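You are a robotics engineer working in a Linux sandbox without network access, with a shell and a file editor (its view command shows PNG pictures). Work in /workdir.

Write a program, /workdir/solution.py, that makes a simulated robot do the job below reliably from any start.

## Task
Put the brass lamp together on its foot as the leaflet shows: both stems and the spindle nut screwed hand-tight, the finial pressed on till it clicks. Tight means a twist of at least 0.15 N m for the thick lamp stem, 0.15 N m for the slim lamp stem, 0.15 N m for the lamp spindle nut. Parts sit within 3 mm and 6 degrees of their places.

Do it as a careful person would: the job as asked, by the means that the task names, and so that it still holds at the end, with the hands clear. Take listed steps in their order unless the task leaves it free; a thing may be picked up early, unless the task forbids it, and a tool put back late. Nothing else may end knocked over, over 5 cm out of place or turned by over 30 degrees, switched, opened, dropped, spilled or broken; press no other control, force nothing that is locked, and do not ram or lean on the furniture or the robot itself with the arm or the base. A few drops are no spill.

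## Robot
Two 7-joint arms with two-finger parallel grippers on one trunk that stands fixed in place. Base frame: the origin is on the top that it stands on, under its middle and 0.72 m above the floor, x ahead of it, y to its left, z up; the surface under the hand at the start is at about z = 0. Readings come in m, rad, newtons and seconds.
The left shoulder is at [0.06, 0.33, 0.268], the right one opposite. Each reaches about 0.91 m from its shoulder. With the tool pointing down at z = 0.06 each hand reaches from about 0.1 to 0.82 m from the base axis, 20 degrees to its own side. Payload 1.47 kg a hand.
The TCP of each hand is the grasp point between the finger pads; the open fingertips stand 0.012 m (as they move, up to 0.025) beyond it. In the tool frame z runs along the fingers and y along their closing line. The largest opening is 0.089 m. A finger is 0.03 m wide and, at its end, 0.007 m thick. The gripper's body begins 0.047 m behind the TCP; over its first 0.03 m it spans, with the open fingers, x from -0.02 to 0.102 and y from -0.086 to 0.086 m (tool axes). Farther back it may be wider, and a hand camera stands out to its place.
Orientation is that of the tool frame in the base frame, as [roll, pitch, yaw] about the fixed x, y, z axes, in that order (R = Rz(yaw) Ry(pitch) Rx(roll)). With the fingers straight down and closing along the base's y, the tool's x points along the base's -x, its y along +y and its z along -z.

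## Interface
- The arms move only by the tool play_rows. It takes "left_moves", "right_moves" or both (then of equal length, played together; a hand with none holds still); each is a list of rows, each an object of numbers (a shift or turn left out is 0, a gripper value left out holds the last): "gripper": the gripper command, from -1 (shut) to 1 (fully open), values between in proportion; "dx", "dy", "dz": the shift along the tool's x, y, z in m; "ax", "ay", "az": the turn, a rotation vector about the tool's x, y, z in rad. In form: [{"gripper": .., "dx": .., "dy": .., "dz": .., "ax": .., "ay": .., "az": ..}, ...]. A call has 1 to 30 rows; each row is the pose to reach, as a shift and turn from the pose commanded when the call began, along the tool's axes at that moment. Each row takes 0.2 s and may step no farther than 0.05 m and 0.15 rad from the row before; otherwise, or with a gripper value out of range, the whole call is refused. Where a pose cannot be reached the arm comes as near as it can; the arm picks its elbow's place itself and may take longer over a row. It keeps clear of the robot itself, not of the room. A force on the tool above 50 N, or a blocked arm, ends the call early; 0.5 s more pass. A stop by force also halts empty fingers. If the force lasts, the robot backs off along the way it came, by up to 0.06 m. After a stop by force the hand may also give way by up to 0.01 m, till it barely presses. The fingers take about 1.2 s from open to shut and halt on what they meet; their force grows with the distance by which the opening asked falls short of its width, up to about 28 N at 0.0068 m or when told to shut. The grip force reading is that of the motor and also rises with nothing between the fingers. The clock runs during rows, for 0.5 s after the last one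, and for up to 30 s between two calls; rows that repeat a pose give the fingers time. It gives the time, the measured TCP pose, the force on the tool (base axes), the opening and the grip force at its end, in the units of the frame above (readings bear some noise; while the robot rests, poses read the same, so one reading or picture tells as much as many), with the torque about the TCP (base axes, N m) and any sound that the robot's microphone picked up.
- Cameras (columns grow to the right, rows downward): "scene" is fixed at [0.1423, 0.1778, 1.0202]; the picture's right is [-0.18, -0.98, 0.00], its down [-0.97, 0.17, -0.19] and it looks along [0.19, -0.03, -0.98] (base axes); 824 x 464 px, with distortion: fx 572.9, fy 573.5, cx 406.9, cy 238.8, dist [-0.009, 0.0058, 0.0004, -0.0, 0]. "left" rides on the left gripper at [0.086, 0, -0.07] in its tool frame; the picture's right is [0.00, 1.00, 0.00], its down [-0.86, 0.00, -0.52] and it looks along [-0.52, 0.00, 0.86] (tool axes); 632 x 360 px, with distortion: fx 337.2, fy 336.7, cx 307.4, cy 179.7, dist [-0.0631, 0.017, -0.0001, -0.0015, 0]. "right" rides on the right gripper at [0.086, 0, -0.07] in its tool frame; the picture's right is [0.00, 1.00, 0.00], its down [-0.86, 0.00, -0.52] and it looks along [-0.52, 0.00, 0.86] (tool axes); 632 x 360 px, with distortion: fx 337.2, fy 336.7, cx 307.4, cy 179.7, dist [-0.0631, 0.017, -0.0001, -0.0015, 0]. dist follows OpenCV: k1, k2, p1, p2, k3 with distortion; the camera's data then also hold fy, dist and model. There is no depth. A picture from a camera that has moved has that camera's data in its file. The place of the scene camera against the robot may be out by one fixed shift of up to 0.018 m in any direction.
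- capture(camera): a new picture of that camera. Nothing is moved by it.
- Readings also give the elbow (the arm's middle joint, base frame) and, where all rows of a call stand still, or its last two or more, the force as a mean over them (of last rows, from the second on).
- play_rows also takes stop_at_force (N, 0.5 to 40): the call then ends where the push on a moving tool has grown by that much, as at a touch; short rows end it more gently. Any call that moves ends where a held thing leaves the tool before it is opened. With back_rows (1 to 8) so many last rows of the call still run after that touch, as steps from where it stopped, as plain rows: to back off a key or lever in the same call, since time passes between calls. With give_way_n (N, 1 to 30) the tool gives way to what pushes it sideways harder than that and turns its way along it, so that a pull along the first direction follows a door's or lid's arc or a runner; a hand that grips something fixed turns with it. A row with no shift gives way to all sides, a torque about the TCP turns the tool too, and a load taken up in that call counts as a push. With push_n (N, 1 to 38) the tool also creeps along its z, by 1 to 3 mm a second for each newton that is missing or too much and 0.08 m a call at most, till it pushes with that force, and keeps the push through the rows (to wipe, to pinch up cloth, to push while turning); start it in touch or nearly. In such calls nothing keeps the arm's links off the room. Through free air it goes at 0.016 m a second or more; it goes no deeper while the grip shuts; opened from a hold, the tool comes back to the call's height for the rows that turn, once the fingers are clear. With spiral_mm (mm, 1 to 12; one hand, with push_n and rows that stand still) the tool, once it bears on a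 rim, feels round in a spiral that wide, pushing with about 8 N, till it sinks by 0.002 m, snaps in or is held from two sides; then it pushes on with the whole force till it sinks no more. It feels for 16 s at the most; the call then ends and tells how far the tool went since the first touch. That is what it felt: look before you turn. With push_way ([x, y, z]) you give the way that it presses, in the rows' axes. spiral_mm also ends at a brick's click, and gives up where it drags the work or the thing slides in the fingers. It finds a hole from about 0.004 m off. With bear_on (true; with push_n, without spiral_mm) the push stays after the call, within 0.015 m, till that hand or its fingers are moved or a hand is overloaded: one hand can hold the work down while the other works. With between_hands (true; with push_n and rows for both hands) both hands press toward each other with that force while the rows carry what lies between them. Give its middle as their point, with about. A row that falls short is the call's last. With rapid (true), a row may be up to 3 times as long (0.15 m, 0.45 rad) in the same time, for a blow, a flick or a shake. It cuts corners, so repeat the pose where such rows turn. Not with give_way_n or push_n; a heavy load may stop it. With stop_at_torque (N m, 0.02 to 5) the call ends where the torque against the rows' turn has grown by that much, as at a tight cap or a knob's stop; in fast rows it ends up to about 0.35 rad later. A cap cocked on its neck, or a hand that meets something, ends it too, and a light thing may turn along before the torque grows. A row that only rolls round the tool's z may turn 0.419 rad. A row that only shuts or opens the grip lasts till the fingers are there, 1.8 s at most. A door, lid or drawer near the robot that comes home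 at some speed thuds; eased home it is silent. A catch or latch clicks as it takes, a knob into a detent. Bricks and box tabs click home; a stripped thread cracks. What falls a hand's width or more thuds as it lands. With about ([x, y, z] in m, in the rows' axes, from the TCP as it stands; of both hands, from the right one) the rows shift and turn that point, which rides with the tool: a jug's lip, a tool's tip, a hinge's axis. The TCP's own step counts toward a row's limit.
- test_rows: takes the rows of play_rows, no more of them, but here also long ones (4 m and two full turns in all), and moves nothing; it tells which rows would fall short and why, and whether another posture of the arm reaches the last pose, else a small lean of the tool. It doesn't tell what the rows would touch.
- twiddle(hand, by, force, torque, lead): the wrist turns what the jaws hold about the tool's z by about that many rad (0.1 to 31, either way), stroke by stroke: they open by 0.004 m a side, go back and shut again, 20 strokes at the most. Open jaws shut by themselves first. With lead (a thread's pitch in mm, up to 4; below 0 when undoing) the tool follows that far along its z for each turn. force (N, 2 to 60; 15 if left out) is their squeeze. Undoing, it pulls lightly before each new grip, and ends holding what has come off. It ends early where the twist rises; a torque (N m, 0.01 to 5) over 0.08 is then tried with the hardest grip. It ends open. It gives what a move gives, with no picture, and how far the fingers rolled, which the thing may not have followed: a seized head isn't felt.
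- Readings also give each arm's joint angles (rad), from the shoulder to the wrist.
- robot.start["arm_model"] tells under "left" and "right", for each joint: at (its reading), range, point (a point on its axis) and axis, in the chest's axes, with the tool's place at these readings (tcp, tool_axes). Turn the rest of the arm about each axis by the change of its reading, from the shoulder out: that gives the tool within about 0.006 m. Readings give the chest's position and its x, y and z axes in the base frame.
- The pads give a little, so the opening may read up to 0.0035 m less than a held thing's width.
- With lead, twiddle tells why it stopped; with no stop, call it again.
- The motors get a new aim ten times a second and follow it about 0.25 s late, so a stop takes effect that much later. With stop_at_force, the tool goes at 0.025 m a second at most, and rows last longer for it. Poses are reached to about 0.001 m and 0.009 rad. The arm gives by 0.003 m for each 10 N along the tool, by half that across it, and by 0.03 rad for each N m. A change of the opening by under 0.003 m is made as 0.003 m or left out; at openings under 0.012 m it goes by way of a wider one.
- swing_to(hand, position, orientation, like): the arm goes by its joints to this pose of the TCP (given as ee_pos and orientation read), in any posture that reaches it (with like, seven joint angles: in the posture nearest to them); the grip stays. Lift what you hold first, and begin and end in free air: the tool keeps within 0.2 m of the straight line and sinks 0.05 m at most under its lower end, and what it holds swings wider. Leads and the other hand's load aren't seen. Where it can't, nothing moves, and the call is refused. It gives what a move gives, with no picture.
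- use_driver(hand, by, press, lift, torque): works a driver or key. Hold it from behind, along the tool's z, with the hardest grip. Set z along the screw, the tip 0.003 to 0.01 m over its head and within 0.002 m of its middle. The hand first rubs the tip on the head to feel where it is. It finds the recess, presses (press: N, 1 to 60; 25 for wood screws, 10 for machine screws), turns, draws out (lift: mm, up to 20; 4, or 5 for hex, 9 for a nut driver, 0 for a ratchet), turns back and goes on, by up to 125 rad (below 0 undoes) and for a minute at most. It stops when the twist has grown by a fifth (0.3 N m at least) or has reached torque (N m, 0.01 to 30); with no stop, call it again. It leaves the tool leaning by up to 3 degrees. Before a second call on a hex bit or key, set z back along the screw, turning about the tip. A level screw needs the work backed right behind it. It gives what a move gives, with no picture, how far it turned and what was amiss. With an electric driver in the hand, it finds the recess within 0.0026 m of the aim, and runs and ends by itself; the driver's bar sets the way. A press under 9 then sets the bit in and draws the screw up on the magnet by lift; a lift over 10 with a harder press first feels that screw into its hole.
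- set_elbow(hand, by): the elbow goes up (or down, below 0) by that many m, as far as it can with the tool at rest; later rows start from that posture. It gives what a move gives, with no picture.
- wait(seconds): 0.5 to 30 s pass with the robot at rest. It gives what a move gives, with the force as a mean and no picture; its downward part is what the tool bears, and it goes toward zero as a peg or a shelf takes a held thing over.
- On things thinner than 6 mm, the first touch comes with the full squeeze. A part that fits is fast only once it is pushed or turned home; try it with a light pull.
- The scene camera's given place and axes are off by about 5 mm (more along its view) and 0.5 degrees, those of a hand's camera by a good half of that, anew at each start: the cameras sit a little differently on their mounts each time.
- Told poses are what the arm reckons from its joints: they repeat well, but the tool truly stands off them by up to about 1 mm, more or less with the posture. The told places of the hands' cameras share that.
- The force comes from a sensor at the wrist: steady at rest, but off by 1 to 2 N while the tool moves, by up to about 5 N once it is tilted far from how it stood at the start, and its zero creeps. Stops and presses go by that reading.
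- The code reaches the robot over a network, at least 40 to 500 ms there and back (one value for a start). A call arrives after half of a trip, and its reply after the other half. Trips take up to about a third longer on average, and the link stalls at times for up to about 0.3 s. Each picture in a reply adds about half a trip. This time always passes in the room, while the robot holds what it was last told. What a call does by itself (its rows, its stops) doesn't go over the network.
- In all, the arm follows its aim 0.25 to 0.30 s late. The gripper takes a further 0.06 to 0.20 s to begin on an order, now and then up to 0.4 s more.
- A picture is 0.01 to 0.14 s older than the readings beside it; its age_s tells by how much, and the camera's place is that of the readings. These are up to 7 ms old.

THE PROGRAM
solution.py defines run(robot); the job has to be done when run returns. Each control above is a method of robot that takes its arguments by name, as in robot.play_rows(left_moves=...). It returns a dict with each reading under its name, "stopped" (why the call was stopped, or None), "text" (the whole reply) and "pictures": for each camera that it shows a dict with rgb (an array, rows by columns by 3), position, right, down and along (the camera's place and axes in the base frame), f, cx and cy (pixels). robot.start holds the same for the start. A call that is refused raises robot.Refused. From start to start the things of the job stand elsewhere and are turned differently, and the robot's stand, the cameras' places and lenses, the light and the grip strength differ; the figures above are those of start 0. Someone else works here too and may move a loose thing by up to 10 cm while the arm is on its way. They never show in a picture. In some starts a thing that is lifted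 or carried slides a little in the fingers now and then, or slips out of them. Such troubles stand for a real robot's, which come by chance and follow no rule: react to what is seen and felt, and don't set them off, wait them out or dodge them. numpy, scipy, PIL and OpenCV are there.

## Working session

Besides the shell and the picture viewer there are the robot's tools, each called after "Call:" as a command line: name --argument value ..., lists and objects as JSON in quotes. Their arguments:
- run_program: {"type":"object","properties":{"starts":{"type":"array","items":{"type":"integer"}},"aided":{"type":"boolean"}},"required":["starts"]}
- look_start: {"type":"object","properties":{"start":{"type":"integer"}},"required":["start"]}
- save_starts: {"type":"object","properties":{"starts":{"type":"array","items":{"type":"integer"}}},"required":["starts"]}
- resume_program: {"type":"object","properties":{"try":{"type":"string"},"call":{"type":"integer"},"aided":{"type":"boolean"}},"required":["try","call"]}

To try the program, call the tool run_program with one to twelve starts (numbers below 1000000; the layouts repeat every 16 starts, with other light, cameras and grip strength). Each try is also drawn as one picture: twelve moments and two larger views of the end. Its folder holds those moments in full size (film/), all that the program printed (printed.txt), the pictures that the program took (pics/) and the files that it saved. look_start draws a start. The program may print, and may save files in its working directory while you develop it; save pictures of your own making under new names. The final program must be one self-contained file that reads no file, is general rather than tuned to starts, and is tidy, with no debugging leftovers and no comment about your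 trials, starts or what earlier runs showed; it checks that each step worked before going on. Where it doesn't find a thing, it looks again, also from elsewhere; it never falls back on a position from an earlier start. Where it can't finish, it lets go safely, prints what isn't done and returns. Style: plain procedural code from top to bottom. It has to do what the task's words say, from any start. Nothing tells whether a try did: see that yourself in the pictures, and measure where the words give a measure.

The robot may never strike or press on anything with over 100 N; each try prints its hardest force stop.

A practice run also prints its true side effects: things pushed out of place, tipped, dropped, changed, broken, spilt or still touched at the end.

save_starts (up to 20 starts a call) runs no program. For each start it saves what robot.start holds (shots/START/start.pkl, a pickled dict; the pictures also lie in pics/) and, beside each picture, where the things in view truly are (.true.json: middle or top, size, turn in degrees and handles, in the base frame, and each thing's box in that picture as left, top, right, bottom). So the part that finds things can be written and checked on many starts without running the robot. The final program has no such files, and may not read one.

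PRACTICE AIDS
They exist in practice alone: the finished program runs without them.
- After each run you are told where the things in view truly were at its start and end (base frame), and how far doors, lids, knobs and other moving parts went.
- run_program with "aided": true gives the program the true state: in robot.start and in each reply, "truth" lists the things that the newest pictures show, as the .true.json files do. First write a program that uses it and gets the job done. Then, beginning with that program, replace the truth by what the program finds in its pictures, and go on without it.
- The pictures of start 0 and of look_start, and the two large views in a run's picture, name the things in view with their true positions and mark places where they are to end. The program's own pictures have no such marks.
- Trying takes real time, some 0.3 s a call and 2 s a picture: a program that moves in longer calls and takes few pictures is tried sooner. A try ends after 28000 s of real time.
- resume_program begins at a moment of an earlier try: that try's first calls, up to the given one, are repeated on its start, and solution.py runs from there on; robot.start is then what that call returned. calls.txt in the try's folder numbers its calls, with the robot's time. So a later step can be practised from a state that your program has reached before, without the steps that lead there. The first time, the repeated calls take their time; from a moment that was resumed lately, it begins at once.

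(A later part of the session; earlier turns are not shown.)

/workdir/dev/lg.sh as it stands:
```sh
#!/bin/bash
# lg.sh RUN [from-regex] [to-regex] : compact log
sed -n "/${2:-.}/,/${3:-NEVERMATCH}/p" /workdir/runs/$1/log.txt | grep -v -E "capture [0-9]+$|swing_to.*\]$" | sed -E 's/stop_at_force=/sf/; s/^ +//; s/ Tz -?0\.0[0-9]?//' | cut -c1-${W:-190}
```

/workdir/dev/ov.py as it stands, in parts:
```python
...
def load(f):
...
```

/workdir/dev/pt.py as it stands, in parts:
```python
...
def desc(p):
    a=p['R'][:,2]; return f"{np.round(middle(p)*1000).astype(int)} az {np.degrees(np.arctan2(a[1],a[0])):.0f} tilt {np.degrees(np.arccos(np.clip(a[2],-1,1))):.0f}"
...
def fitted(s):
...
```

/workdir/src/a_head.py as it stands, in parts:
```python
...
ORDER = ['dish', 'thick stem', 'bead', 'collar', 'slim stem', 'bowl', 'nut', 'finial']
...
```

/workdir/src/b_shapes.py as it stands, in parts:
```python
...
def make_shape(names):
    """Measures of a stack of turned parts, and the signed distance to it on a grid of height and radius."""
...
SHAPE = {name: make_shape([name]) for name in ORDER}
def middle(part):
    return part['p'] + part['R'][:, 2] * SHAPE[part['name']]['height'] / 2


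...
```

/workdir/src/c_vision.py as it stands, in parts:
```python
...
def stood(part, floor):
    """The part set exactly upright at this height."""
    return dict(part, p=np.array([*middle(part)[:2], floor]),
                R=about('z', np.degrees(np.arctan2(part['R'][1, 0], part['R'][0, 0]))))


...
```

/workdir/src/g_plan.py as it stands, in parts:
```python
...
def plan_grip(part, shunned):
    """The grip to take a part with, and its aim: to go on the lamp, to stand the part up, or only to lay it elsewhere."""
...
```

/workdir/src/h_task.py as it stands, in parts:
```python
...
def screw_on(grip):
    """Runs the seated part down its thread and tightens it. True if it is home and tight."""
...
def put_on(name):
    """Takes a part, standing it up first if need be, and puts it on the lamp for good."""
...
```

```bash
cd /workdir; for d in runs/014_* runs/013_*; do echo $d $(find $d -type f -newermt 2020-01-01 -printf '%TT %f\n' | sort | sed -n '1p;$p' | cut -c1-8 | tr '\n' ' ') $(stat -c '%w' $d | cut -c12-19) $(ls $d | tr '\n' ' '); done; nproc; W=330 dev/lg.sh 019_start10 | tail -n +121
```

```text
runs/014_start0 17:37:48 17:40:48 17:37:48 calls.txt film film.png pics printed.txt shots.pkl solution.py
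runs/014_start1 17:37:48 17:40:44 17:37:48 calls.txt film film.png pics printed.txt shots.pkl solution.py
runs/014_start10 17:38:27 17:41:29 17:38:27 calls.txt film film.png pics printed.txt shots.pkl solution.py
runs/014_start12 17:37:48 17:40:59 17:37:48 calls.txt film film.png pics printed.txt shots.pkl solution.py
runs/014_start14 17:38:31 17:41:43 17:38:31 calls.txt film film.png pics printed.txt shots.pkl solution.py
runs/014_start5 17:38:30 17:41:50 17:38:30 calls.txt film film.png pics printed.txt shots.pkl solution.py
runs/014_start7 17:37:44 17:40:55 17:37:44 calls.txt film film.png pics printed.txt shots.pkl solution.py
runs/014_start8 17:38:32 17:41:35 17:38:32 calls.txt film film.png pics printed.txt shots.pkl solution.py
runs/013_start0 17:36:12 17:36:38 17:36:12 calls.txt film film.png pics printed.txt shots.pkl solution.py
runs/013_start7 17:36:12 17:36:38 17:36:12 calls.txt film film.png pics printed.txt shots.pkl solution.py
2
> take finial
< plan_grip lamp merit 5.7 w 25 lean 0 roll 0 pitch 0 of finial mid [441.4 24.2 31.0] az 0 tilt 0.0
424 t1121 1xgripper-0.12 [452.5 88.4 51.6] F 1.7 0.2 0.5 Tz -0.17 w39.1/0.1
like take 0.83 finial mid [438.7 26.2 31.0] az 0 tilt 0.0 truth [441.0 26.0 31.0] tilt 0
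429 t1128 2xdx3.4,dy1.3,dz21 sf8 [438.9 26.3 82.0] F 1.4 0.6 0.2 w39.1/0.1
430 t1130 8xdz39 sf5 [438.4 26.1 43.2] F 1.6 0.3 -0.3 w39.1/0.1
431 t1133 7xdz6.3 sf3 [438.8 26.0 36.6] F 1.5 0.3 0.1 w39.1/0.0
432 t1134 1xgripper-0.52 [438.9 26.0 36.8] F 1.5 0.3 0.0 w26.4/17.6
433 t1136 1xgripper-0.61 [438.9 26.0 36.8] F 1.6 0.1 0.0 w26.4/25.6
434 t1138 7xdz-40 sf15 [438.5 26.3 77.2] F 1.6 0.0 -1.3 w26.4/25.7
< take lamp merit 5.7 w 25 lean 0 roll 0
> seat
like held_as_seen 0.42 finial mid [398.2 200.8 271.5] az 143 tilt 0.3 truth [397.0 204.0 272.0] tilt 0
< held_as_seen base [0.3 0.0 27.8] axis [ 0. -0. -1.] -> base [0.3 0.0 27.8] axis [ 0. -0. -1.]
like seat 0.60 lamp mid [299.8 174.4 116.7] az 0 tilt 0.0 truth [300.0 174.0 34.0] tilt 0
438 t1145 7xdy1e+02,dz-0.36 [299.2 174.3 277.2] F 1.4 0.3 -1.3 w26.4/25.4
439 t1146 4xdx-0.36,dy-0.43,dz20 sf4 [299.4 175.1 257.6] F 1.7 0.5 -0.5 w26.4/25.4
440 t1149 18xdx0.38,dz17 sf3 [300.3 174.3 251.6] F 1.3 -0.1 0.5 w26.4/25.0 STOP 10: force
441 t1152 1x push_n=8 spiral_mm=4 [301.0 173.2 244.1] F 1.8 -0.8 0.1 w25.9/24.4 the left tool went since the first touch: [0.0003, -0.001, -0.0073] STOP 1: it sank and bears again, or is held from two sides
< seat True
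> press_on
442 t1153 1xgripper-1 [301.0 173.2 244.1] F 0.8 -0.7 -0.5 w25.9/24.6
443 t1157 15x push_n=38 [302.7 170.0 219.2] F -14.3 3.9 38.1 w25.7/23.0 heard: snap
< press_on False
444 t1158 1xgripper-0.12 [303.0 170.7 219.1] F 1.6 0.1 0.1 w38.9/0.0
445 t1160 5xdz-64 [301.2 173.1 263.8] F 1.5 0.3 0.0 w38.9/0.1
Traceback (most recent call last):
File "solution.py", line 1120, in run
resumed()
~~~~~~~^^
File "solution.py", line 1130, in resumed
for name in list(S['loose']): put_on(name)
~~~~~~^^^^^^
File "solution.py", line 1085, in outer
try: r = inner(*a, **k)
~~~~~^^^^^^^^^
File "solution.py", line 1008, in put_on
raise RuntimeError(f'the {name} would not go home')
RuntimeError: the finial would not go home
```

```bash
cd /workdir; for r in 017 018; do W=250 dev/lg.sh ${r}_start10 | awk '/^> seat/{p=1} /^< put_on|^> set_down/{p=0} p' | grep -v -E "^(<|>) (held_as_seen|seat|screw)" | sed -E 's/ stopped in row ([0-9]+).*as was asked.*/ STOP/' | tail -n $([ $r = 017 ] && echo 45 || echo 62) | cut -c1-210; echo ======; done
```

```text
like held_as_seen 0.76 dish mid [395.0 208.9 88.8] az 112 tilt 0.4 truth [395.0 210.0 89.0] tilt 0
like seat 0.95 lamp mid [300.8 174.6 33.5] az 0 tilt 0.0 truth [302.0 175.0 34.0] tilt 0
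72 t121 7xdx-0.91,dy1e+02,dz-1.1 [300.4 175.6 112.2] F 0.1 0.0 -1.4 w25.9/25.4
73 t123 5xdx0.5,dz21 sf4 [300.8 174.9 91.4] F 0.0 -0.3 -1.4 w25.9/25.6
74 t126 23xdx-0.31,dz23 sf3 [301.5 174.9 82.8] F 0.9 -1.7 -1.9 w25.7/24.7 STOP
75 t128 5xdz-29 [300.7 175.2 111.3] F 0.4 -0.4 -1.6 w25.7/25.0
like held_as_seen 0.78 dish mid [395.6 208.2 89.5] az 95 tilt 0.3 truth [395.0 209.0 90.0] tilt 0
like seat 0.94 lamp mid [300.9 174.7 33.5] az 0 tilt 0.0 truth [302.0 175.0 34.0] tilt 0
94 t157 7xdx-1.3,dy1e+02,dz-0.34 [299.3 175.9 111.7] F 0.5 -0.4 -1.8 w25.7/17.9
95 t159 5xdx0.91,dy-1.1,dz20 sf4 [301.3 175.1 92.4] F 0.3 -0.6 -1.4 w25.7/18.0
96 t163 24xdx-0.57,dy0.47,dz24 sf3 [301.6 175.0 78.2] F 1.3 -1.1 -1.8 w25.7/18.0 STOP
97 t165 6xdz-33 [300.7 175.7 112.2] F 0.4 -0.6 -1.9 w25.7/18.0
like held_as_seen 0.70 dish mid [395.4 208.7 90.5] az 110 tilt 0.3 truth [395.0 210.0 91.0] tilt 0
like seat 0.95 lamp mid [300.7 174.6 33.5] az 0 tilt 0.0 truth [302.0 175.0 34.0] tilt 0
116 t193 7xdx-0.34,dy1e+02 [299.7 175.1 111.8] F 0.5 -0.4 -1.8 w25.7/18.1
117 t194 4xdx0.37,dy-0.48,dz20 sf4 [301.3 174.6 92.0] F 0.4 -0.5 -1.3 w25.7/17.9
118 t197 24xdx-0.66,dy0.87,dz23 sf3 [301.0 174.6 85.3] F 1.0 -0.8 -0.2 w25.7/18.2 STOP
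119 t205 1x push_n=8 spiral_mm=4 [302.0 175.2 71.0] F 0.0 -0.5 1.2 w25.7/18.2 the left tool went since the first touch: [0.0007, 0.001, -0.0001] stopped in row 1 (left hand): it sank and bears again, or is held
120 t206 1xgripper-0.26 [302.4 174.3 71.5] F 0.4 -0.7 0.2 w33.6/0.0
121 t208 3xdz-35 [301.9 175.0 106.3] F 0.5 -0.7 0.3 w33.6/0.0
like held_as_seen 0.69 thick stem mid [327.1 77.9 130.9] az -76 tilt 0.2 truth [325.0 78.0 131.0] tilt 0
like seat 0.80 lamp mid [301.2 175.6 33.5] az 0 tilt 0.0 truth [302.0 176.0 34.0] tilt 0
174 t295 7xdy-1e+02,dz0.44 [300.9 175.4 133.2] F 0.2 -0.4 -3.0 w32.9/25.5
175 t297 4xdx-0.66,dz19 sf4 [300.5 175.0 114.2] F 0.6 -0.4 -3.2 w32.9/25.5
176 t299 18xdz17 sf3 [300.1 174.6 109.0] F 0.5 -0.2 -2.8 w32.9/25.5 STOP
177 t304 1x push_n=8 spiral_mm=4 [301.6 175.8 105.1] F 1.1 -1.3 -2.5 w32.9/25.5 the left tool went since the first touch: [0.001, 0.0014, -0.004] stopped in row 1 (left hand): it sank and bears again, or is hel
178 t306 6xaz0.6 push_n=6 [301.6 175.5 104.9] F -0.8 0.7 2.5 w32.9/25.5
179 t375 twiddle by=31 force=15 torque=0.05 lead=1.25 [301.8 175.9 100.9] F 0.3 0.1 -0.3 w49.9/0.1 fingers rolled: 19.373 strokes: 7
180 t413 twiddle by=31 force=15 torque=0.05 lead=1.25 [301.8 176.2 99.3] F 0.5 0.0 -0.1 w49.9/0.1 fingers rolled: 4.52 strokes: 4 stopped: the twist at the wrist rose to the torque asked for
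181 t415 1xgripper-1 [301.8 176.2 99.3] F 0.4 0.1 -0.2 w32.4/25.9
182 t416 1x push_n=12 [301.9 176.2 99.3] F -4.8 3.2 12.0 w32.4/26.3
183 t418 30xaz0.6 push_n=12 stop_at_torque=0.25 [301.9 176.1 99.3] F 0.1 0.2 0.4 Tz -0.14 w32.4/25.8 stopped in row 4 (left hand): the torque grew by the amount asked; the commanded pose is now the measured one
184 t419 1xgripper0.034 [301.9 176.1 99.2] F 0.4 0.0 -0.4 w46.1/0.1
185 t421 1xgripper-1 [301.9 176.1 99.3] F 0.3 -0.1 -0.3 w32.4/25.4
186 t422 1x push_n=12 [302.0 176.0 99.2] F -6.1 4.2 14.4 w32.4/26.1
187 t423 30xaz0.6 push_n=12 stop_at_torque=0.25 [302.0 176.0 99.3] F -0.9 1.2 1.4 Tz -0.17 w32.4/26.1 stopped in row 3 (left hand): the torque grew by the amount asked; the commanded pose is now the measured on
188 t424 1xgripper0.034 [302.0 176.0 99.2] F 0.2 0.0 -0.1 w46.1/0.1
189 t426 1xgripper-1 [302.0 176.0 99.2] F 0.1 0.0 -0.1 w32.4/25.9
190 t426 1x push_n=12 [302.1 176.0 99.2] F -6.4 4.4 14.3 w32.4/26.1
191 t428 30xaz0.6 push_n=12 stop_at_torque=0.25 [302.1 176.0 99.2] F -0.6 0.5 0.5 Tz -0.11 w32.4/25.9 stopped in row 3 (left hand): the torque grew by the amount asked; the commanded pose is now the measured on
192 t429 1xgripper0.034 [302.1 176.0 99.2] F 0.4 0.2 -0.5 w46.1/0.1
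193 t430 1xgripper0.034 [302.1 176.0 99.2] F 0.3 -0.1 -0.5 w46.1/0.1
194 t432 8xdz-1.2e+02 [304.9 176.2 215.9] F 0.5 -0.3 -0.1 w46.1/0.1
======
like held_as_seen 0.81 thick stem mid [326.9 78.1 131.4] az -49 tilt 0.2 truth [325.0 78.0 131.0] tilt 0
like seat 0.81 lamp mid [301.0 175.4 33.5] az 0 tilt 0.0 truth [302.0 176.0 34.0] tilt 0
54 t295 7xdy-1e+02,dz0.76 [300.7 175.4 133.9] F 0.3 0.0 -3.4 w32.9/25.6
55 t296 4xdy0.35,dz19 sf4 [300.6 174.7 114.4] F 0.5 -0.3 -3.2 w32.9/25.5
56 t299 17xdy-0.31,dz17 sf3 [301.2 175.0 108.0] F 1.2 0.3 -2.6 w32.9/25.6 STOP 9: force
57 t304 1x push_n=8 spiral_mm=4 [301.5 174.7 105.6] F -0.7 -1.9 -2.8 w32.9/25.1 the left tool went since the first touch: [-0.0007, -0.0008, 0.0] STOP 1: it sank and bears again, or is held from two sides
58 t306 6xaz0.6 push_n=6 [301.8 174.6 105.5] F -4.3 -4.3 1.9 w32.9/24.5
59 t367 twiddle by=31 force=15 torque=0.05 lead=1.25 [301.4 175.5 101.7] F 0.5 0.0 -0.2 w49.2/0.1 fingers rolled: 16.232 strokes: 6
60 t419 twiddle by=31 force=15 torque=0.05 lead=1.25 [301.6 175.0 99.7] F 0.4 0.0 -0.1 w49.2/0.2 fingers rolled: 7.662 strokes: 5 stopped: the twist at the wrist rose to the torque asked for
61 t420 1xgripper-1 [301.6 175.0 99.7] F 0.3 -0.2 -0.1 w32.9/25.8
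62 t421 1xaz0.03 push_n=8 [301.6 175.0 99.7] F -2.8 1.4 7.5 Tz 0.17 w32.9/25.3
63 t422 1xaz0.03 push_n=8 [301.7 175.0 99.7] F -3.8 1.8 8.0 Tz 0.25 w32.9/26.6
64 t423 1xaz0.03 push_n=8 [301.7 175.0 99.7] F -3.5 1.6 7.8 Tz 0.3 w32.9/26.0
65 t424 1xgripper0.034 [301.7 175.0 99.6] F 0.2 0.1 -0.3 w46.1/0.1
66 t427 8xdz-1.2e+02 [299.9 175.4 212.3] F 0.2 0.2 0.0 w46.1/0.0
like held_as_seen 0.72 bead mid [344.5 266.1 179.4] az 159 tilt 1.8 truth [343.0 267.0 180.0] tilt 0
like seat 0.85 lamp mid [300.8 174.9 77.0] az 0 tilt 0.0 truth [301.0 175.0 34.0] tilt 0
97 t478 7xdx-1.9,dy1e+02,dz-1.2 [299.3 175.0 198.9] F 0.4 0.1 -1.5 w39.1/26.0
98 t480 5xdx0.48,dz21 sf4 [299.8 174.7 177.8] F 0.5 0.2 -1.6 w39.1/25.1
99 t482 30xdz46 sf3 [300.5 174.8 171.8] F 2.2 0.5 -0.8 w39.1/25.5 STOP 7: force
100 t486 1x push_n=8 spiral_mm=4 [302.9 174.3 133.0] F -0.2 0.3 0.7 w39.1/25.2 the left tool went since the first touch: [0.0017, -0.0008, -0.0371] STOP 1: it sank and bears again, or is held from two sides
101 t488 1xgripper0.17 [302.9 174.3 132.9] F 0.3 0.1 -0.3 w51.6/0.1
102 t489 4xdz-59 [303.8 174.1 191.6] F 0.4 0.2 -0.5 w51.6/0.0
like held_as_seen 0.88 collar mid [300.8 75.7 174.3] az 180 tilt 1.3 truth [300.0 76.0 175.0] tilt 0
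like seat 0.78 lamp mid [300.3 174.9 77.0] az 0 tilt 0.0 truth [301.0 175.0 34.0] tilt 0
118 t515 7xdx-0.91,dy-99,dz-0.84 [300.2 174.4 196.0] F 0.1 0.1 -1.9 w52.1/25.4
119 t517 5xdy-0.52,dz21 sf4 [300.3 174.6 174.6] F 0.4 -0.3 -1.8 w52.1/25.5
120 t520 27xdy-0.33,dz26 sf3 [301.0 174.7 168.1] F 0.7 0.1 -1.5 w52.1/25.5 STOP 10: force
121 t528 1x push_n=8 spiral_mm=4 [301.4 176.6 150.9] F 0.8 -3.7 -1.7 w52.1/25.9 the left tool went since the first touch: [0.0003, 0.0021, 0.0] STOP 1: it sank and bears again, or is held from two sides
122 t529 1xgripper0.44 [301.1 177.7 150.8] F 0.3 0.4 0.0 w63.6/0.0
123 t530 3xdz-39 [301.0 178.0 189.6] F 0.3 0.0 -0.2 w63.6/0.1
like held_as_seen 0.56 slim stem mid [308.8 74.7 198.4] az 176 tilt 0.4 truth [307.0 75.0 199.0] tilt 0
like seat 0.78 lamp mid [300.1 175.1 77.0] az 0 tilt 0.0 truth [301.0 175.0 34.0] tilt 0
156 t583 7xdy-1e+02 [299.9 176.0 196.8] F 0.5 -0.1 -1.6 w25.9/25.4
157 t584 4xdy0.86,dz20 sf4 [300.7 174.8 177.3] F 0.4 0.2 -1.3 w25.9/25.3
158 t587 18xdx-0.68,dy-0.4,dz17 sf3 [301.1 174.7 171.1] F 0.7 0.0 -0.6 w25.9/25.5 STOP 10: force
159 t592 1x push_n=8 spiral_mm=4 [302.6 175.5 167.6] F 0.0 -0.7 -0.3 w25.9/25.2 the left tool went since the first touch: [0.0009, 0.0009, -0.0029] STOP 1: it sank and bears again, or is held from two sides
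160 t594 6xaz0.6 push_n=6 [302.5 175.0 167.4] F -1.0 -1.7 3.5 w25.9/25.5
161 t653 twiddle by=31 force=15 torque=0.05 lead=1.25 [302.5 175.7 164.4] F 0.6 0.2 -0.1 w39.1/0.0 fingers rolled: 16.232 strokes: 6
162 t703 twiddle by=31 force=15 torque=0.05 lead=1.25 [302.0 176.4 164.2] F 0.4 0.2 0.0 w39.1/0.0 fingers rolled: 8.116 strokes: 5 stopped: the twist at the wrist rose to the torque asked for
163 t704 1xgripper-1 [302.0 176.4 164.2] F 0.3 -0.1 0.1 w25.2/25.9
164 t705 1xaz0.03 push_n=8 [302.4 176.3 165.3] F -3.4 3.4 9.4 w24.7/25.5
165 t706 1xaz0.03 push_n=8 [302.5 176.3 165.3] F -3.9 3.0 9.5 w24.7/25.4
166 t707 1xaz0.03 push_n=8 [302.5 176.2 165.3] F -2.1 2.8 7.4 Tz 0.11 w24.7/25.2
167 t708 1xaz0.03 push_n=8 [302.6 176.2 165.3] F -2.9 3.8 9.0 Tz 0.14 w24.7/26.1
168 t709 1xaz0.03 push_n=8 [302.6 176.2 165.3] F -2.3 2.5 6.9 Tz 0.18 w24.7/25.4
169 t710 1xaz0.03 push_n=8 [302.7 176.1 165.3] F -3.5 2.7 9.0 Tz 0.21 w24.7/26.0
170 t711 1xaz0.03 push_n=8 [302.7 176.1 165.3] F -2.7 2.2 7.0 Tz 0.25 w24.7/25.5
171 t712 1xaz0.03 push_n=8 [302.8 176.1 165.3] F -2.9 2.1 7.1 Tz 0.29 w24.7/25.1
172 t713 1xgripper-0.12 [302.7 176.1 165.3] F 0.7 0.3 -0.2 w38.9/0.1
173 t715 6xdz-77 [301.8 176.6 239.4] F 0.6 0.2 -0.1 w38.9/0.3
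like held_as_seen 0.73 bowl mid [310.4 75.7 226.9] az -149 tilt 0.3 truth [305.0 75.0 227.0] tilt 0
like seat 0.77 lamp mid [301.1 175.2 101.2] az 0 tilt 0.0 truth [302.0 176.0 34.0] tilt 0
187 t740 7xdx1.6,dy-1e+02,dz-0.58 [311.1 176.2 240.0] F 0.9 0.3 -1.3 w79.7/25.3
188 t742 5xdx-0.46,dz20 sf4 [310.3 176.5 219.3] F 0.3 -0.1 -1.2 w79.7/26.1
189 t744 23xdz22 sf3 [311.2 175.9 213.1] F 2.2 0.4 -0.4 w79.7/26.6 STOP 9: force
190 t747 1x push_n=8 spiral_mm=4 [312.1 177.2 198.7] F 0.2 0.1 0.7 w79.7/25.5 the left tool went since the first touch: [0.0007, 0.0013, -0.0142] STOP 1: it sank and bears again, or is held from two sides
191 t749 1xgripper1 [312.1 177.2 198.7] F 0.7 0.2 -0.1 w88.3/0.2
192 t750 3xdz-38 [312.3 177.3 236.1] F 1.1 -0.1 0.1 w88.3/0.1
======
```

```bash
cd /workdir; cat dev/pt.py; cat dev/pd.py | head -30; ls dev; python3 - <<'X'
import pickle,glob
for f in ['runs/019_start10/S369_screw_on.pkl','runs/019_start10/S388_put_on.pkl']+sorted(glob.glob('runs/018_start10/S*screw_on.pkl'))+sorted(glob.glob('runs/018_start10/S*put_on.pkl')):
    S,r=pickle.load(open(f,'rb')); print(f[5:], r['left_joint angles'])
print(S['model']['left']['range']); print([k for k in r])
X
cat runs/019_start10/printed.txt | tail -5
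```

```text
import sys,pickle,time,glob,json
exec(''.join(open(f).read() for f in sorted(glob.glob('src/[a-g]_*.py'))))
r=pickle.load(open('shots/0/start.pkl','rb'))
S.update(model=r['arm_model'],chest=np.array(r['chest position']),hand='left',reply=r,held=None,mount=np.zeros(6))
SHAPE['lamp']=make_shape(['foot'])
KEY={'thick stem':'thick','slim stem':'slim','nut':'nut','finial':'finial','dish':'dish','bowl':'oil bowl','bead':'bead','collar':'collar','lamp':'lamp foot'}
def desc(p):
    a=p['R'][:,2]; return f"{np.round(middle(p)*1000).astype(int)} az {np.degrees(np.arctan2(a[1],a[0])):.0f} tilt {np.degrees(np.arccos(np.clip(a[2],-1,1))):.0f}"
def pdesc(part,g):
    p,R=g['pose']; return f"pitch {np.degrees(np.arccos(-R[:,2]@part['R'][:,2])):.0f} lean {np.degrees(np.arccos(min(1,-R[2,2]))):.0f} roll {np.degrees(np.arcsin(R[2,1])):.0f} cam {'up' if R[2,0]>0 else 'dn'} merit {g['merit']:.1f} w {g['width']*1e3:.0f}"
def simulate(parts,fy,tag=''):
    S['board']={'p':np.array([0.342,fy,0]),'R':np.eye(3),'half':np.array([0.17,0.215])}
    S['parts']=dict(parts); S['parts']['lamp']={'name':'lamp','p':np.array([0.302,fy,0.009]),'R':np.eye(3)}
    for i,n in enumerate(ORDER):
        SHAPE['lamp']=make_shape(['foot']+ORDER[:i]); out=f'{tag} {n[:5]:5s} {desc(S["parts"][n])}'; t=time.time(); odd=False
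        for k in range(4):
            part=S['parts'][n]; g=plan_grip(part,[])
            if not g: out+=' NO PLAN'; odd=True; break
            if g['aim']=='lamp': odd|=g['merit']<5; out+=f" | top {g['merit']:.1f}"; break
            held=in_tool(part,*g['pose']); sp=free_spot(held,g['aim'],g['opening'],g['posture']); new=in_room(held,*sp['pose'])
            if g['aim']=='stand' or n in FLAT_PARTS: new=stood(new,0.009)
            odd|=g['merit']<3.5 or g['aim']=='lay'
            S['parts'][n]=new; out+=f" | {g['aim']} {pdesc(part,g)} -> {np.round(new['p'][:2]*1000).astype(int)}"
        if odd or '-v' in sys.argv: print(out,f'{time.time()-t:.0f}s',flush=True)
        del S['parts'][n]
def fitted(s):
    try: return pickle.load(open(f'pics/parts{s}.pkl','rb'))
    except FileNotFoundError: pass
    o=pickle.load(open(f'runs/014_start{s}/shots.pkl','rb')); S['mount']=np.zeros(6); SHAPE['lamp']=make_shape(['foot'])
    V=[study(p,(np.array(r['left_ee_pos']),Rotation.from_euler('xyz',r['left_orientation']).as_matrix()),r['left_gripper_width']) for c,p,r,t in o[:9]]
    S['board']=find_board(V[:5]); calibrate(V,list(find_parts(['lamp','dish'],V[:5]).values())); F=find_parts(['lamp']+ORDER,V[:5])
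    T={t['name']:t for x in o for t in x[3]}
    c=lambda n:np.array([v for k,v in T.items() if KEY[n] in k][0]['centre'])
    if np.linalg.norm(middle(F['nut'])-c('nut'))>0.02: F['nut'],F['finial']=dict(F['finial'],name='nut'),dict(F['nut'],name='finial')
    for n in ('thick stem','slim stem','nut','finial'):
        F[n]=locate(F[n],V); F[n]['p'][2]+=c(n)[2]-middle(F[n])[2]
    pickle.dump(F,open(f'pics/parts{s}.pkl','wb')); return F
if __name__=='__main__':
    for s in [int(a) for a in sys.argv[1:] if a[0]!='-']:
        F=fitted(s); F['bead']=stood(F['bead'],0.009) if F['bead']['R'][2,2]<0 else F['bead']; simulate(F,round((F['lamp']['p'][1]-0.025)/0.05)*0.05+0.025,s)
import sys
sys.argv=sys.argv[:1]+sys.argv[1:]
exec(open('dev/pt.py').read().split("if __name__")[0])
def diag(s,n):
    F=fitted(s); fy=round((F['lamp']['p'][1]-0.025)/0.05)*0.05+0.025
    S['board']={'p':np.array([0.342,fy,0]),'R':np.eye(3),'half':np.array([0.17,0.215])}
    S['parts']={k:v for k,v in F.items() if k in ORDER[ORDER.index(n):]}; S['parts']['lamp']={'name':'lamp','p':np.array([0.302,fy,0.009]),'R':np.eye(3)}
    SHAPE['lamp']=make_shape(['foot']+ORDER[:ORDER.index(n)])
    part=F[n]; print(s,n,desc(part),'fy',fy)
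    for aim,lw in (('top',0),('stand',0),('lay',0),('lay',1)):
        if aim=='top':
            if not upright(part): continue
            p,R=top_grips(part); hold=np.ones(len(p))
        else: p,R,hold=slanted_grips(part,aim,lw)
        if not len(p): continue
        width, opening = grip_measures(n,lw)[:2]; others=other_parts(n); balls=hand_balls(width,opening); back=-0.06*R[:,:,2]
        hard, soft = np.min([clearance(p + way, R, balls, others) for way in (0, back / 3, back, 0.04 * UP)], 0)
        body = balls[balls[:, 3] > 0.02]
        over_part = (distance(part, placed(body, p, R)) - body[:, 3]).min(1)
        post,ok=solve_arm('left',p,R); ac=arm_clearance(post,others); post2,ok2=reachable(p,R,others,back)
        C=dict(hold=hold>0.001,hard=hard>0,soft=soft>-0.015,over=over_part>0,ik=ok,arm=ac>0,back=ok2)
        print(' ',aim,len(p),{k:int(v.sum()) for k,v in C.items()},'all',np.all(list(C.values()),0).sum())
        al=np.all(list(C.values()),0)
        for k in np.flatnonzero(al)[:6]: print('      ok',pdesc(part,dict(pose=(p[k],R[k]),merit=hold[k]*1e3,width=width)),np.round(in_tool(part,p[k],R[k])['p']*1e3), free_spot(in_tool(part,p[k],R[k]),aim,opening,post[k]) is not None)
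        for k in C:
            m=np.all([v for j,v in C.items() if j!=k and not (k in('ik','arm') and j=='back')],0)
            if m.any(): print('     w/o',k,m.sum(),'best hold %.1f hard %.1f soft %.1f arm %.1f'%(hold[m].max()*1e3,hard[m].max()*1e3,soft[m].max()*1e3,ac[m].max()*1e3))
for a in sys.argv[1:]:
    s,n=a.split(':'); diag(int(s),[k for k in ORDER if k.startswith(n)][0])
build.sh
fb.py
kin.py
lg.sh
lib0.py
lib1.py
ov.py
pd.py
probe.py
prof.py
prof2.py
pt.py
t2.py
t3.py
t4.py
t5.py
vt.py
wrap.py
zoom.py
019_start10/S369_screw_on.pkl [0.667, -0.651, -0.08, 2.618, -0.052, 1.169, 0.696]
019_start10/S388_put_on.pkl [0.656, -0.689, -0.07, 2.505, -0.038, 1.312, 0.906]
018_start10/S057_screw_on.pkl [0.635, -0.435, -0.066, 2.848, -0.052, 0.724, 0.869]
018_start10/S159_screw_on.pkl [0.682, -0.581, -0.112, 2.744, -0.077, 0.976, 0.716]
018_start10/S001_put_on.pkl [0.44, -0.438, 0.143, 2.843, 0.091, 0.733, -0.723]
018_start10/S066_put_on.pkl [0.784, -0.665, -0.183, 2.658, -0.133, 1.131, -1.278]
018_start10/S102_put_on.pkl [0.351, -0.609, 0.197, 2.679, 0.134, 1.072, 0.023]
018_start10/S123_put_on.pkl [0.653, -0.639, -0.087, 2.717, -0.054, 1.045, 0.602]
018_start10/S173_put_on.pkl [0.946, -0.702, -0.321, 2.581, -0.208, 1.236, -1.492]
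018_start10/S192_put_on.pkl [0.654, -0.623, -0.098, 2.566, -0.052, 1.199, 0.695]
[[-3.05433, 3.05433], [-2.02458, 2.05949], [-3.05433, 3.05433], [-0.05236, 3.15905], [-3.05433, 3.05433], [-1.65806, 3.10669], [-3.05433, 3.05433]]
['stopped', 'text', 'time_s', 'left_ee_pos', 'left_orientation', 'left_contact_force', 'left_wrist_torque', 'left_gripper_width', 'left_grasp_force', 'left_joint angles', 'left_elbow', 'right_ee_pos', 'right_orientation', 'right_contact_force', 'right_wrist_torque', 'right_gripper_width', 'right_grasp_force', 'right_joint angles', 'right_elbow', "left joints allow a turn about the tool's z of", 'chest position', 'chest axes', 'truth']
  File "solution.py", line 1008, in put_on
    raise RuntimeError(f'the {name} would not go home')
RuntimeError: the finial would not go home

loose ['finial'] calls 445 pics 12 t 1160 cpu 10
```

```bash
cd /workdir; cat > dev/st.py <<'X'
import sys
exec(open('dev/pt.py').read().split("if __name__")[0])
for s in map(int,sys.argv[1:]):
    F=fitted(s); F['bead']=stood(F['bead'],0.009) if F['bead']['R'][2,2]<0 else F['bead']; fy=round((F['lamp']['p'][1]-0.025)/0.05)*0.05+0.025
    S['board']={'p':np.array([0.342,fy,0]),'R':np.eye(3),'half':np.array([0.17,0.215])}
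    lamp={'name':'lamp','p':np.array([0.302,fy,0.009]),'R':np.eye(3)}
    for n in ORDER[1:]:
        out=[]; t=time.time()
        for i in range(ORDER.index(n),-1,-1):
            S['parts']={k:v for k,v in F.items() if k in ORDER[i:]}; S['parts']['lamp']=lamp; SHAPE['lamp']=make_shape(['foot']+ORDER[:i])
            g=plan_grip(F[n],[]); out.append(f"{g['aim'][:3]}{g['merit']:.1f}" if g else '  --  ')
            if i==ORDER.index(n) and g and g['merit']>3.3: out=[]; break
        if out: print(s,n[:5],desc(F[n]),f"d{np.linalg.norm((middle(F[n])-lamp['p'])[:2])*1e3:.0f}",' '.join(out[::-1]),f'{time.time()-t:.0f}s',flush=True)
X
(python3 dev/st.py 0 1 5 7 > pics/a.txt &  python3 dev/st.py 8 10 12 14 > pics/b.txt; wait); cat pics/a.txt pics/b.txt
```

```text
0 nut [150 229  12] az -134 tilt 91 d161 lay2.6 lay1.0 lay1.0 lay1.2 lay1.2 lay1.2 lay1.2 12s
0 finia [546 328  10] az -57 tilt 110 d288 lay2.5 lay2.5 lay2.5 lay2.5 lay2.5 lay2.5 lay2.5 lay2.5 10s
5 thick [446   6  22] az 113 tilt 80 d262 sta-1.6 sta-1.6 3s
8 nut [155 185  14] az -149 tilt 113 d152 lay2.5 lay2.5 lay2.5 lay2.5 lay2.5 lay2.5 lay2.5 13s
8 finia [555 269  10] az 98 tilt 112 d257 lay-1.4 lay-1.4 lay-1.4 lay-1.4 lay-1.4 lay-1.4 lay-1.4 lay-1.4 12s
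14 nut [145 245  13] az -129 tilt 81 d158 lay3.1 lay-3.4 lay-3.4 lay-3.4 lay-3.4 lay-3.4   --   9s
```

```bash
cd /workdir; df -h . | tail -1; du -sh runs; free -g | head -2; cat dev/ov.py; cat dev/vt.py | head -40; git status 2>&1 | head -1; cp -r src /workdir/dev/src_019
```

```text
/dev/vda        252G  2.4G   79G   3% /
530M	runs
               total        used        free      shared  buff/cache   available
Mem:               3           0           3           0           0           3
# ov.py RUN CALL... : overlays of the logged likeness checks
import sys,pickle,glob
exec(''.join(open(f).read() for f in sorted(glob.glob('src/[a-g]_*.py'))))
def load(f):
    part,views,mount,loose=pickle.load(open(f,'rb')); S['mount']=mount
    SHAPE['lamp']=make_shape(['foot']+[n for n in ORDER if n not in loose])
    import os
    if os.environ.get('RE'):
        p,r,t=pickle.load(open(f.rsplit('/',1)[0]+'/P'+f.rsplit('/',1)[1][1:4]+'.pkl','rb'))
        v=study(p,(np.array(r['left_ee_pos']),Rotation.from_euler('xyz',r['left_orientation']).as_matrix()),r['left_gripper_width'])
        fr=views[0]['free']; x,y=np.int32(project(v,camera_pose(v)[0]+v['edge']@camera_pose(v)[1].T).round()).T
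        v['edge']=v['edge'][fr[y.clip(0,359),x.clip(0,631)]]; v['free']=fr; views=[v]; old=part; part=fit(part,views,FLAT); print(f,np.round((part['p']-old['p'])*1e3,1),np.round(middle(part)*1e3,1))
    for v in views:
        h,w=v['free'].shape; v['rays']=pixel_rays(v,np.stack(np.meshgrid(np.arange(w),np.arange(h)),-1))
    return part,views
def overlay(part,v,size=420):
    eye,axes=camera_pose(v); c=project(v,middle(part)); r=int(SHAPE[part['name']]['size']*1.25/np.linalg.norm(middle(part)-eye)*v['f'])+8
    k=size/(2*r); M=np.float32([[k,0,size/2-k*c[0]],[0,k,size/2-k*c[1]]])
    img=v['rgb'][...,::-1].copy(); img[~v['free']]=img[~v['free']]*0.6+np.array([40,0,40]); img=cv2.warpAffine(img,M,(size,size),flags=cv2.INTER_CUBIC)
    yy,xx=np.mgrid[:size:2,:size:2]; px=(np.stack([xx,yy],-1).reshape(-1,2)-M[:,2])/k; rays=pixel_rays(v,px)@axes.T
    g=np.concatenate([ray_gaps(part,eye,rays[i:i+20000]) for i in range(0,len(rays),20000)]).reshape(xx.shape)
    g=cv2.warpAffine(np.float32(g),np.float32([[2,0,0],[0,2,0]]),(size,size))
    cv2.drawContours(img,cv2.findContours(np.uint8(g<0),cv2.RETR_LIST,cv2.CHAIN_APPROX_NONE)[0],-1,(0,255,0),1)
    if len(v['edge']):
        for q in project(v,eye+v['edge']@axes.T): cv2.circle(img,tuple(np.int32(np.round(q*k+M[:,2]))),1,(0,0,255),-1)
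    return img
if __name__=='__main__':
    out=[]
    for c in sys.argv[2:]:
        for f in sorted(glob.glob(f'runs/{sys.argv[1]}/L{int(c):03d}_*.pkl')):
            part,views=load(f)
            for v in views[:2]:
                im=overlay(part,v); cv2.putText(im,f.split('/')[-1][:-4]+' %.2f'%likeness(part,[v]),(3,14),0,0.5,(255,255,255)); out.append(im)
    while len(out)%3: out.append(out[0]*0)
    cv2.imwrite('pics/ov.png',np.vstack([np.hstack(out[i:i+3]) for i in range(0,len(out),3)]))
import sys,pickle,time,glob
exec(open('dev/pt.py').read().split("if __name__")[0])
def views_of(o): return [study(p,(np.array(r['left_ee_pos']),Rotation.from_euler('xyz',r['left_orientation']).as_matrix()),r['left_gripper_width']) for c,p,r,t in o]
for s in [int(a) for a in sys.argv[1:]]:
    o=pickle.load(open(f'runs/014_start{s}/shots.pkl','rb')); S['mount']=np.zeros(6); SHAPE['lamp']=make_shape(['foot']); t0=time.time()
    V=views_of(o[:9]); S['board']=find_board(V[:5]); calibrate(V,[p for p in find_parts(['lamp','dish','bowl'],V[:5]).values() if over_board(p['p'])>0.02]); F=find_parts(['lamp']+ORDER,V[:5])
    T={t['name']:t for x in o for t in x[3]}
    c=lambda n:np.array([v for k,v in T.items() if KEY[n] in k][0]['centre'])
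    print(s,np.round(S['mount']*1e3,1),f'{time.time()-t0:.0f}s',' | '.join(f"{n[:4]} "+(','.join(f'{v:.1f}' for v in (middle(F[n])-c(n))*1e3)+f' {likeness(F[n],V[:5]):.2f}' if n in F else '-') for n in ['lamp']+ORDER))
bash: line 105: git: command not found
```

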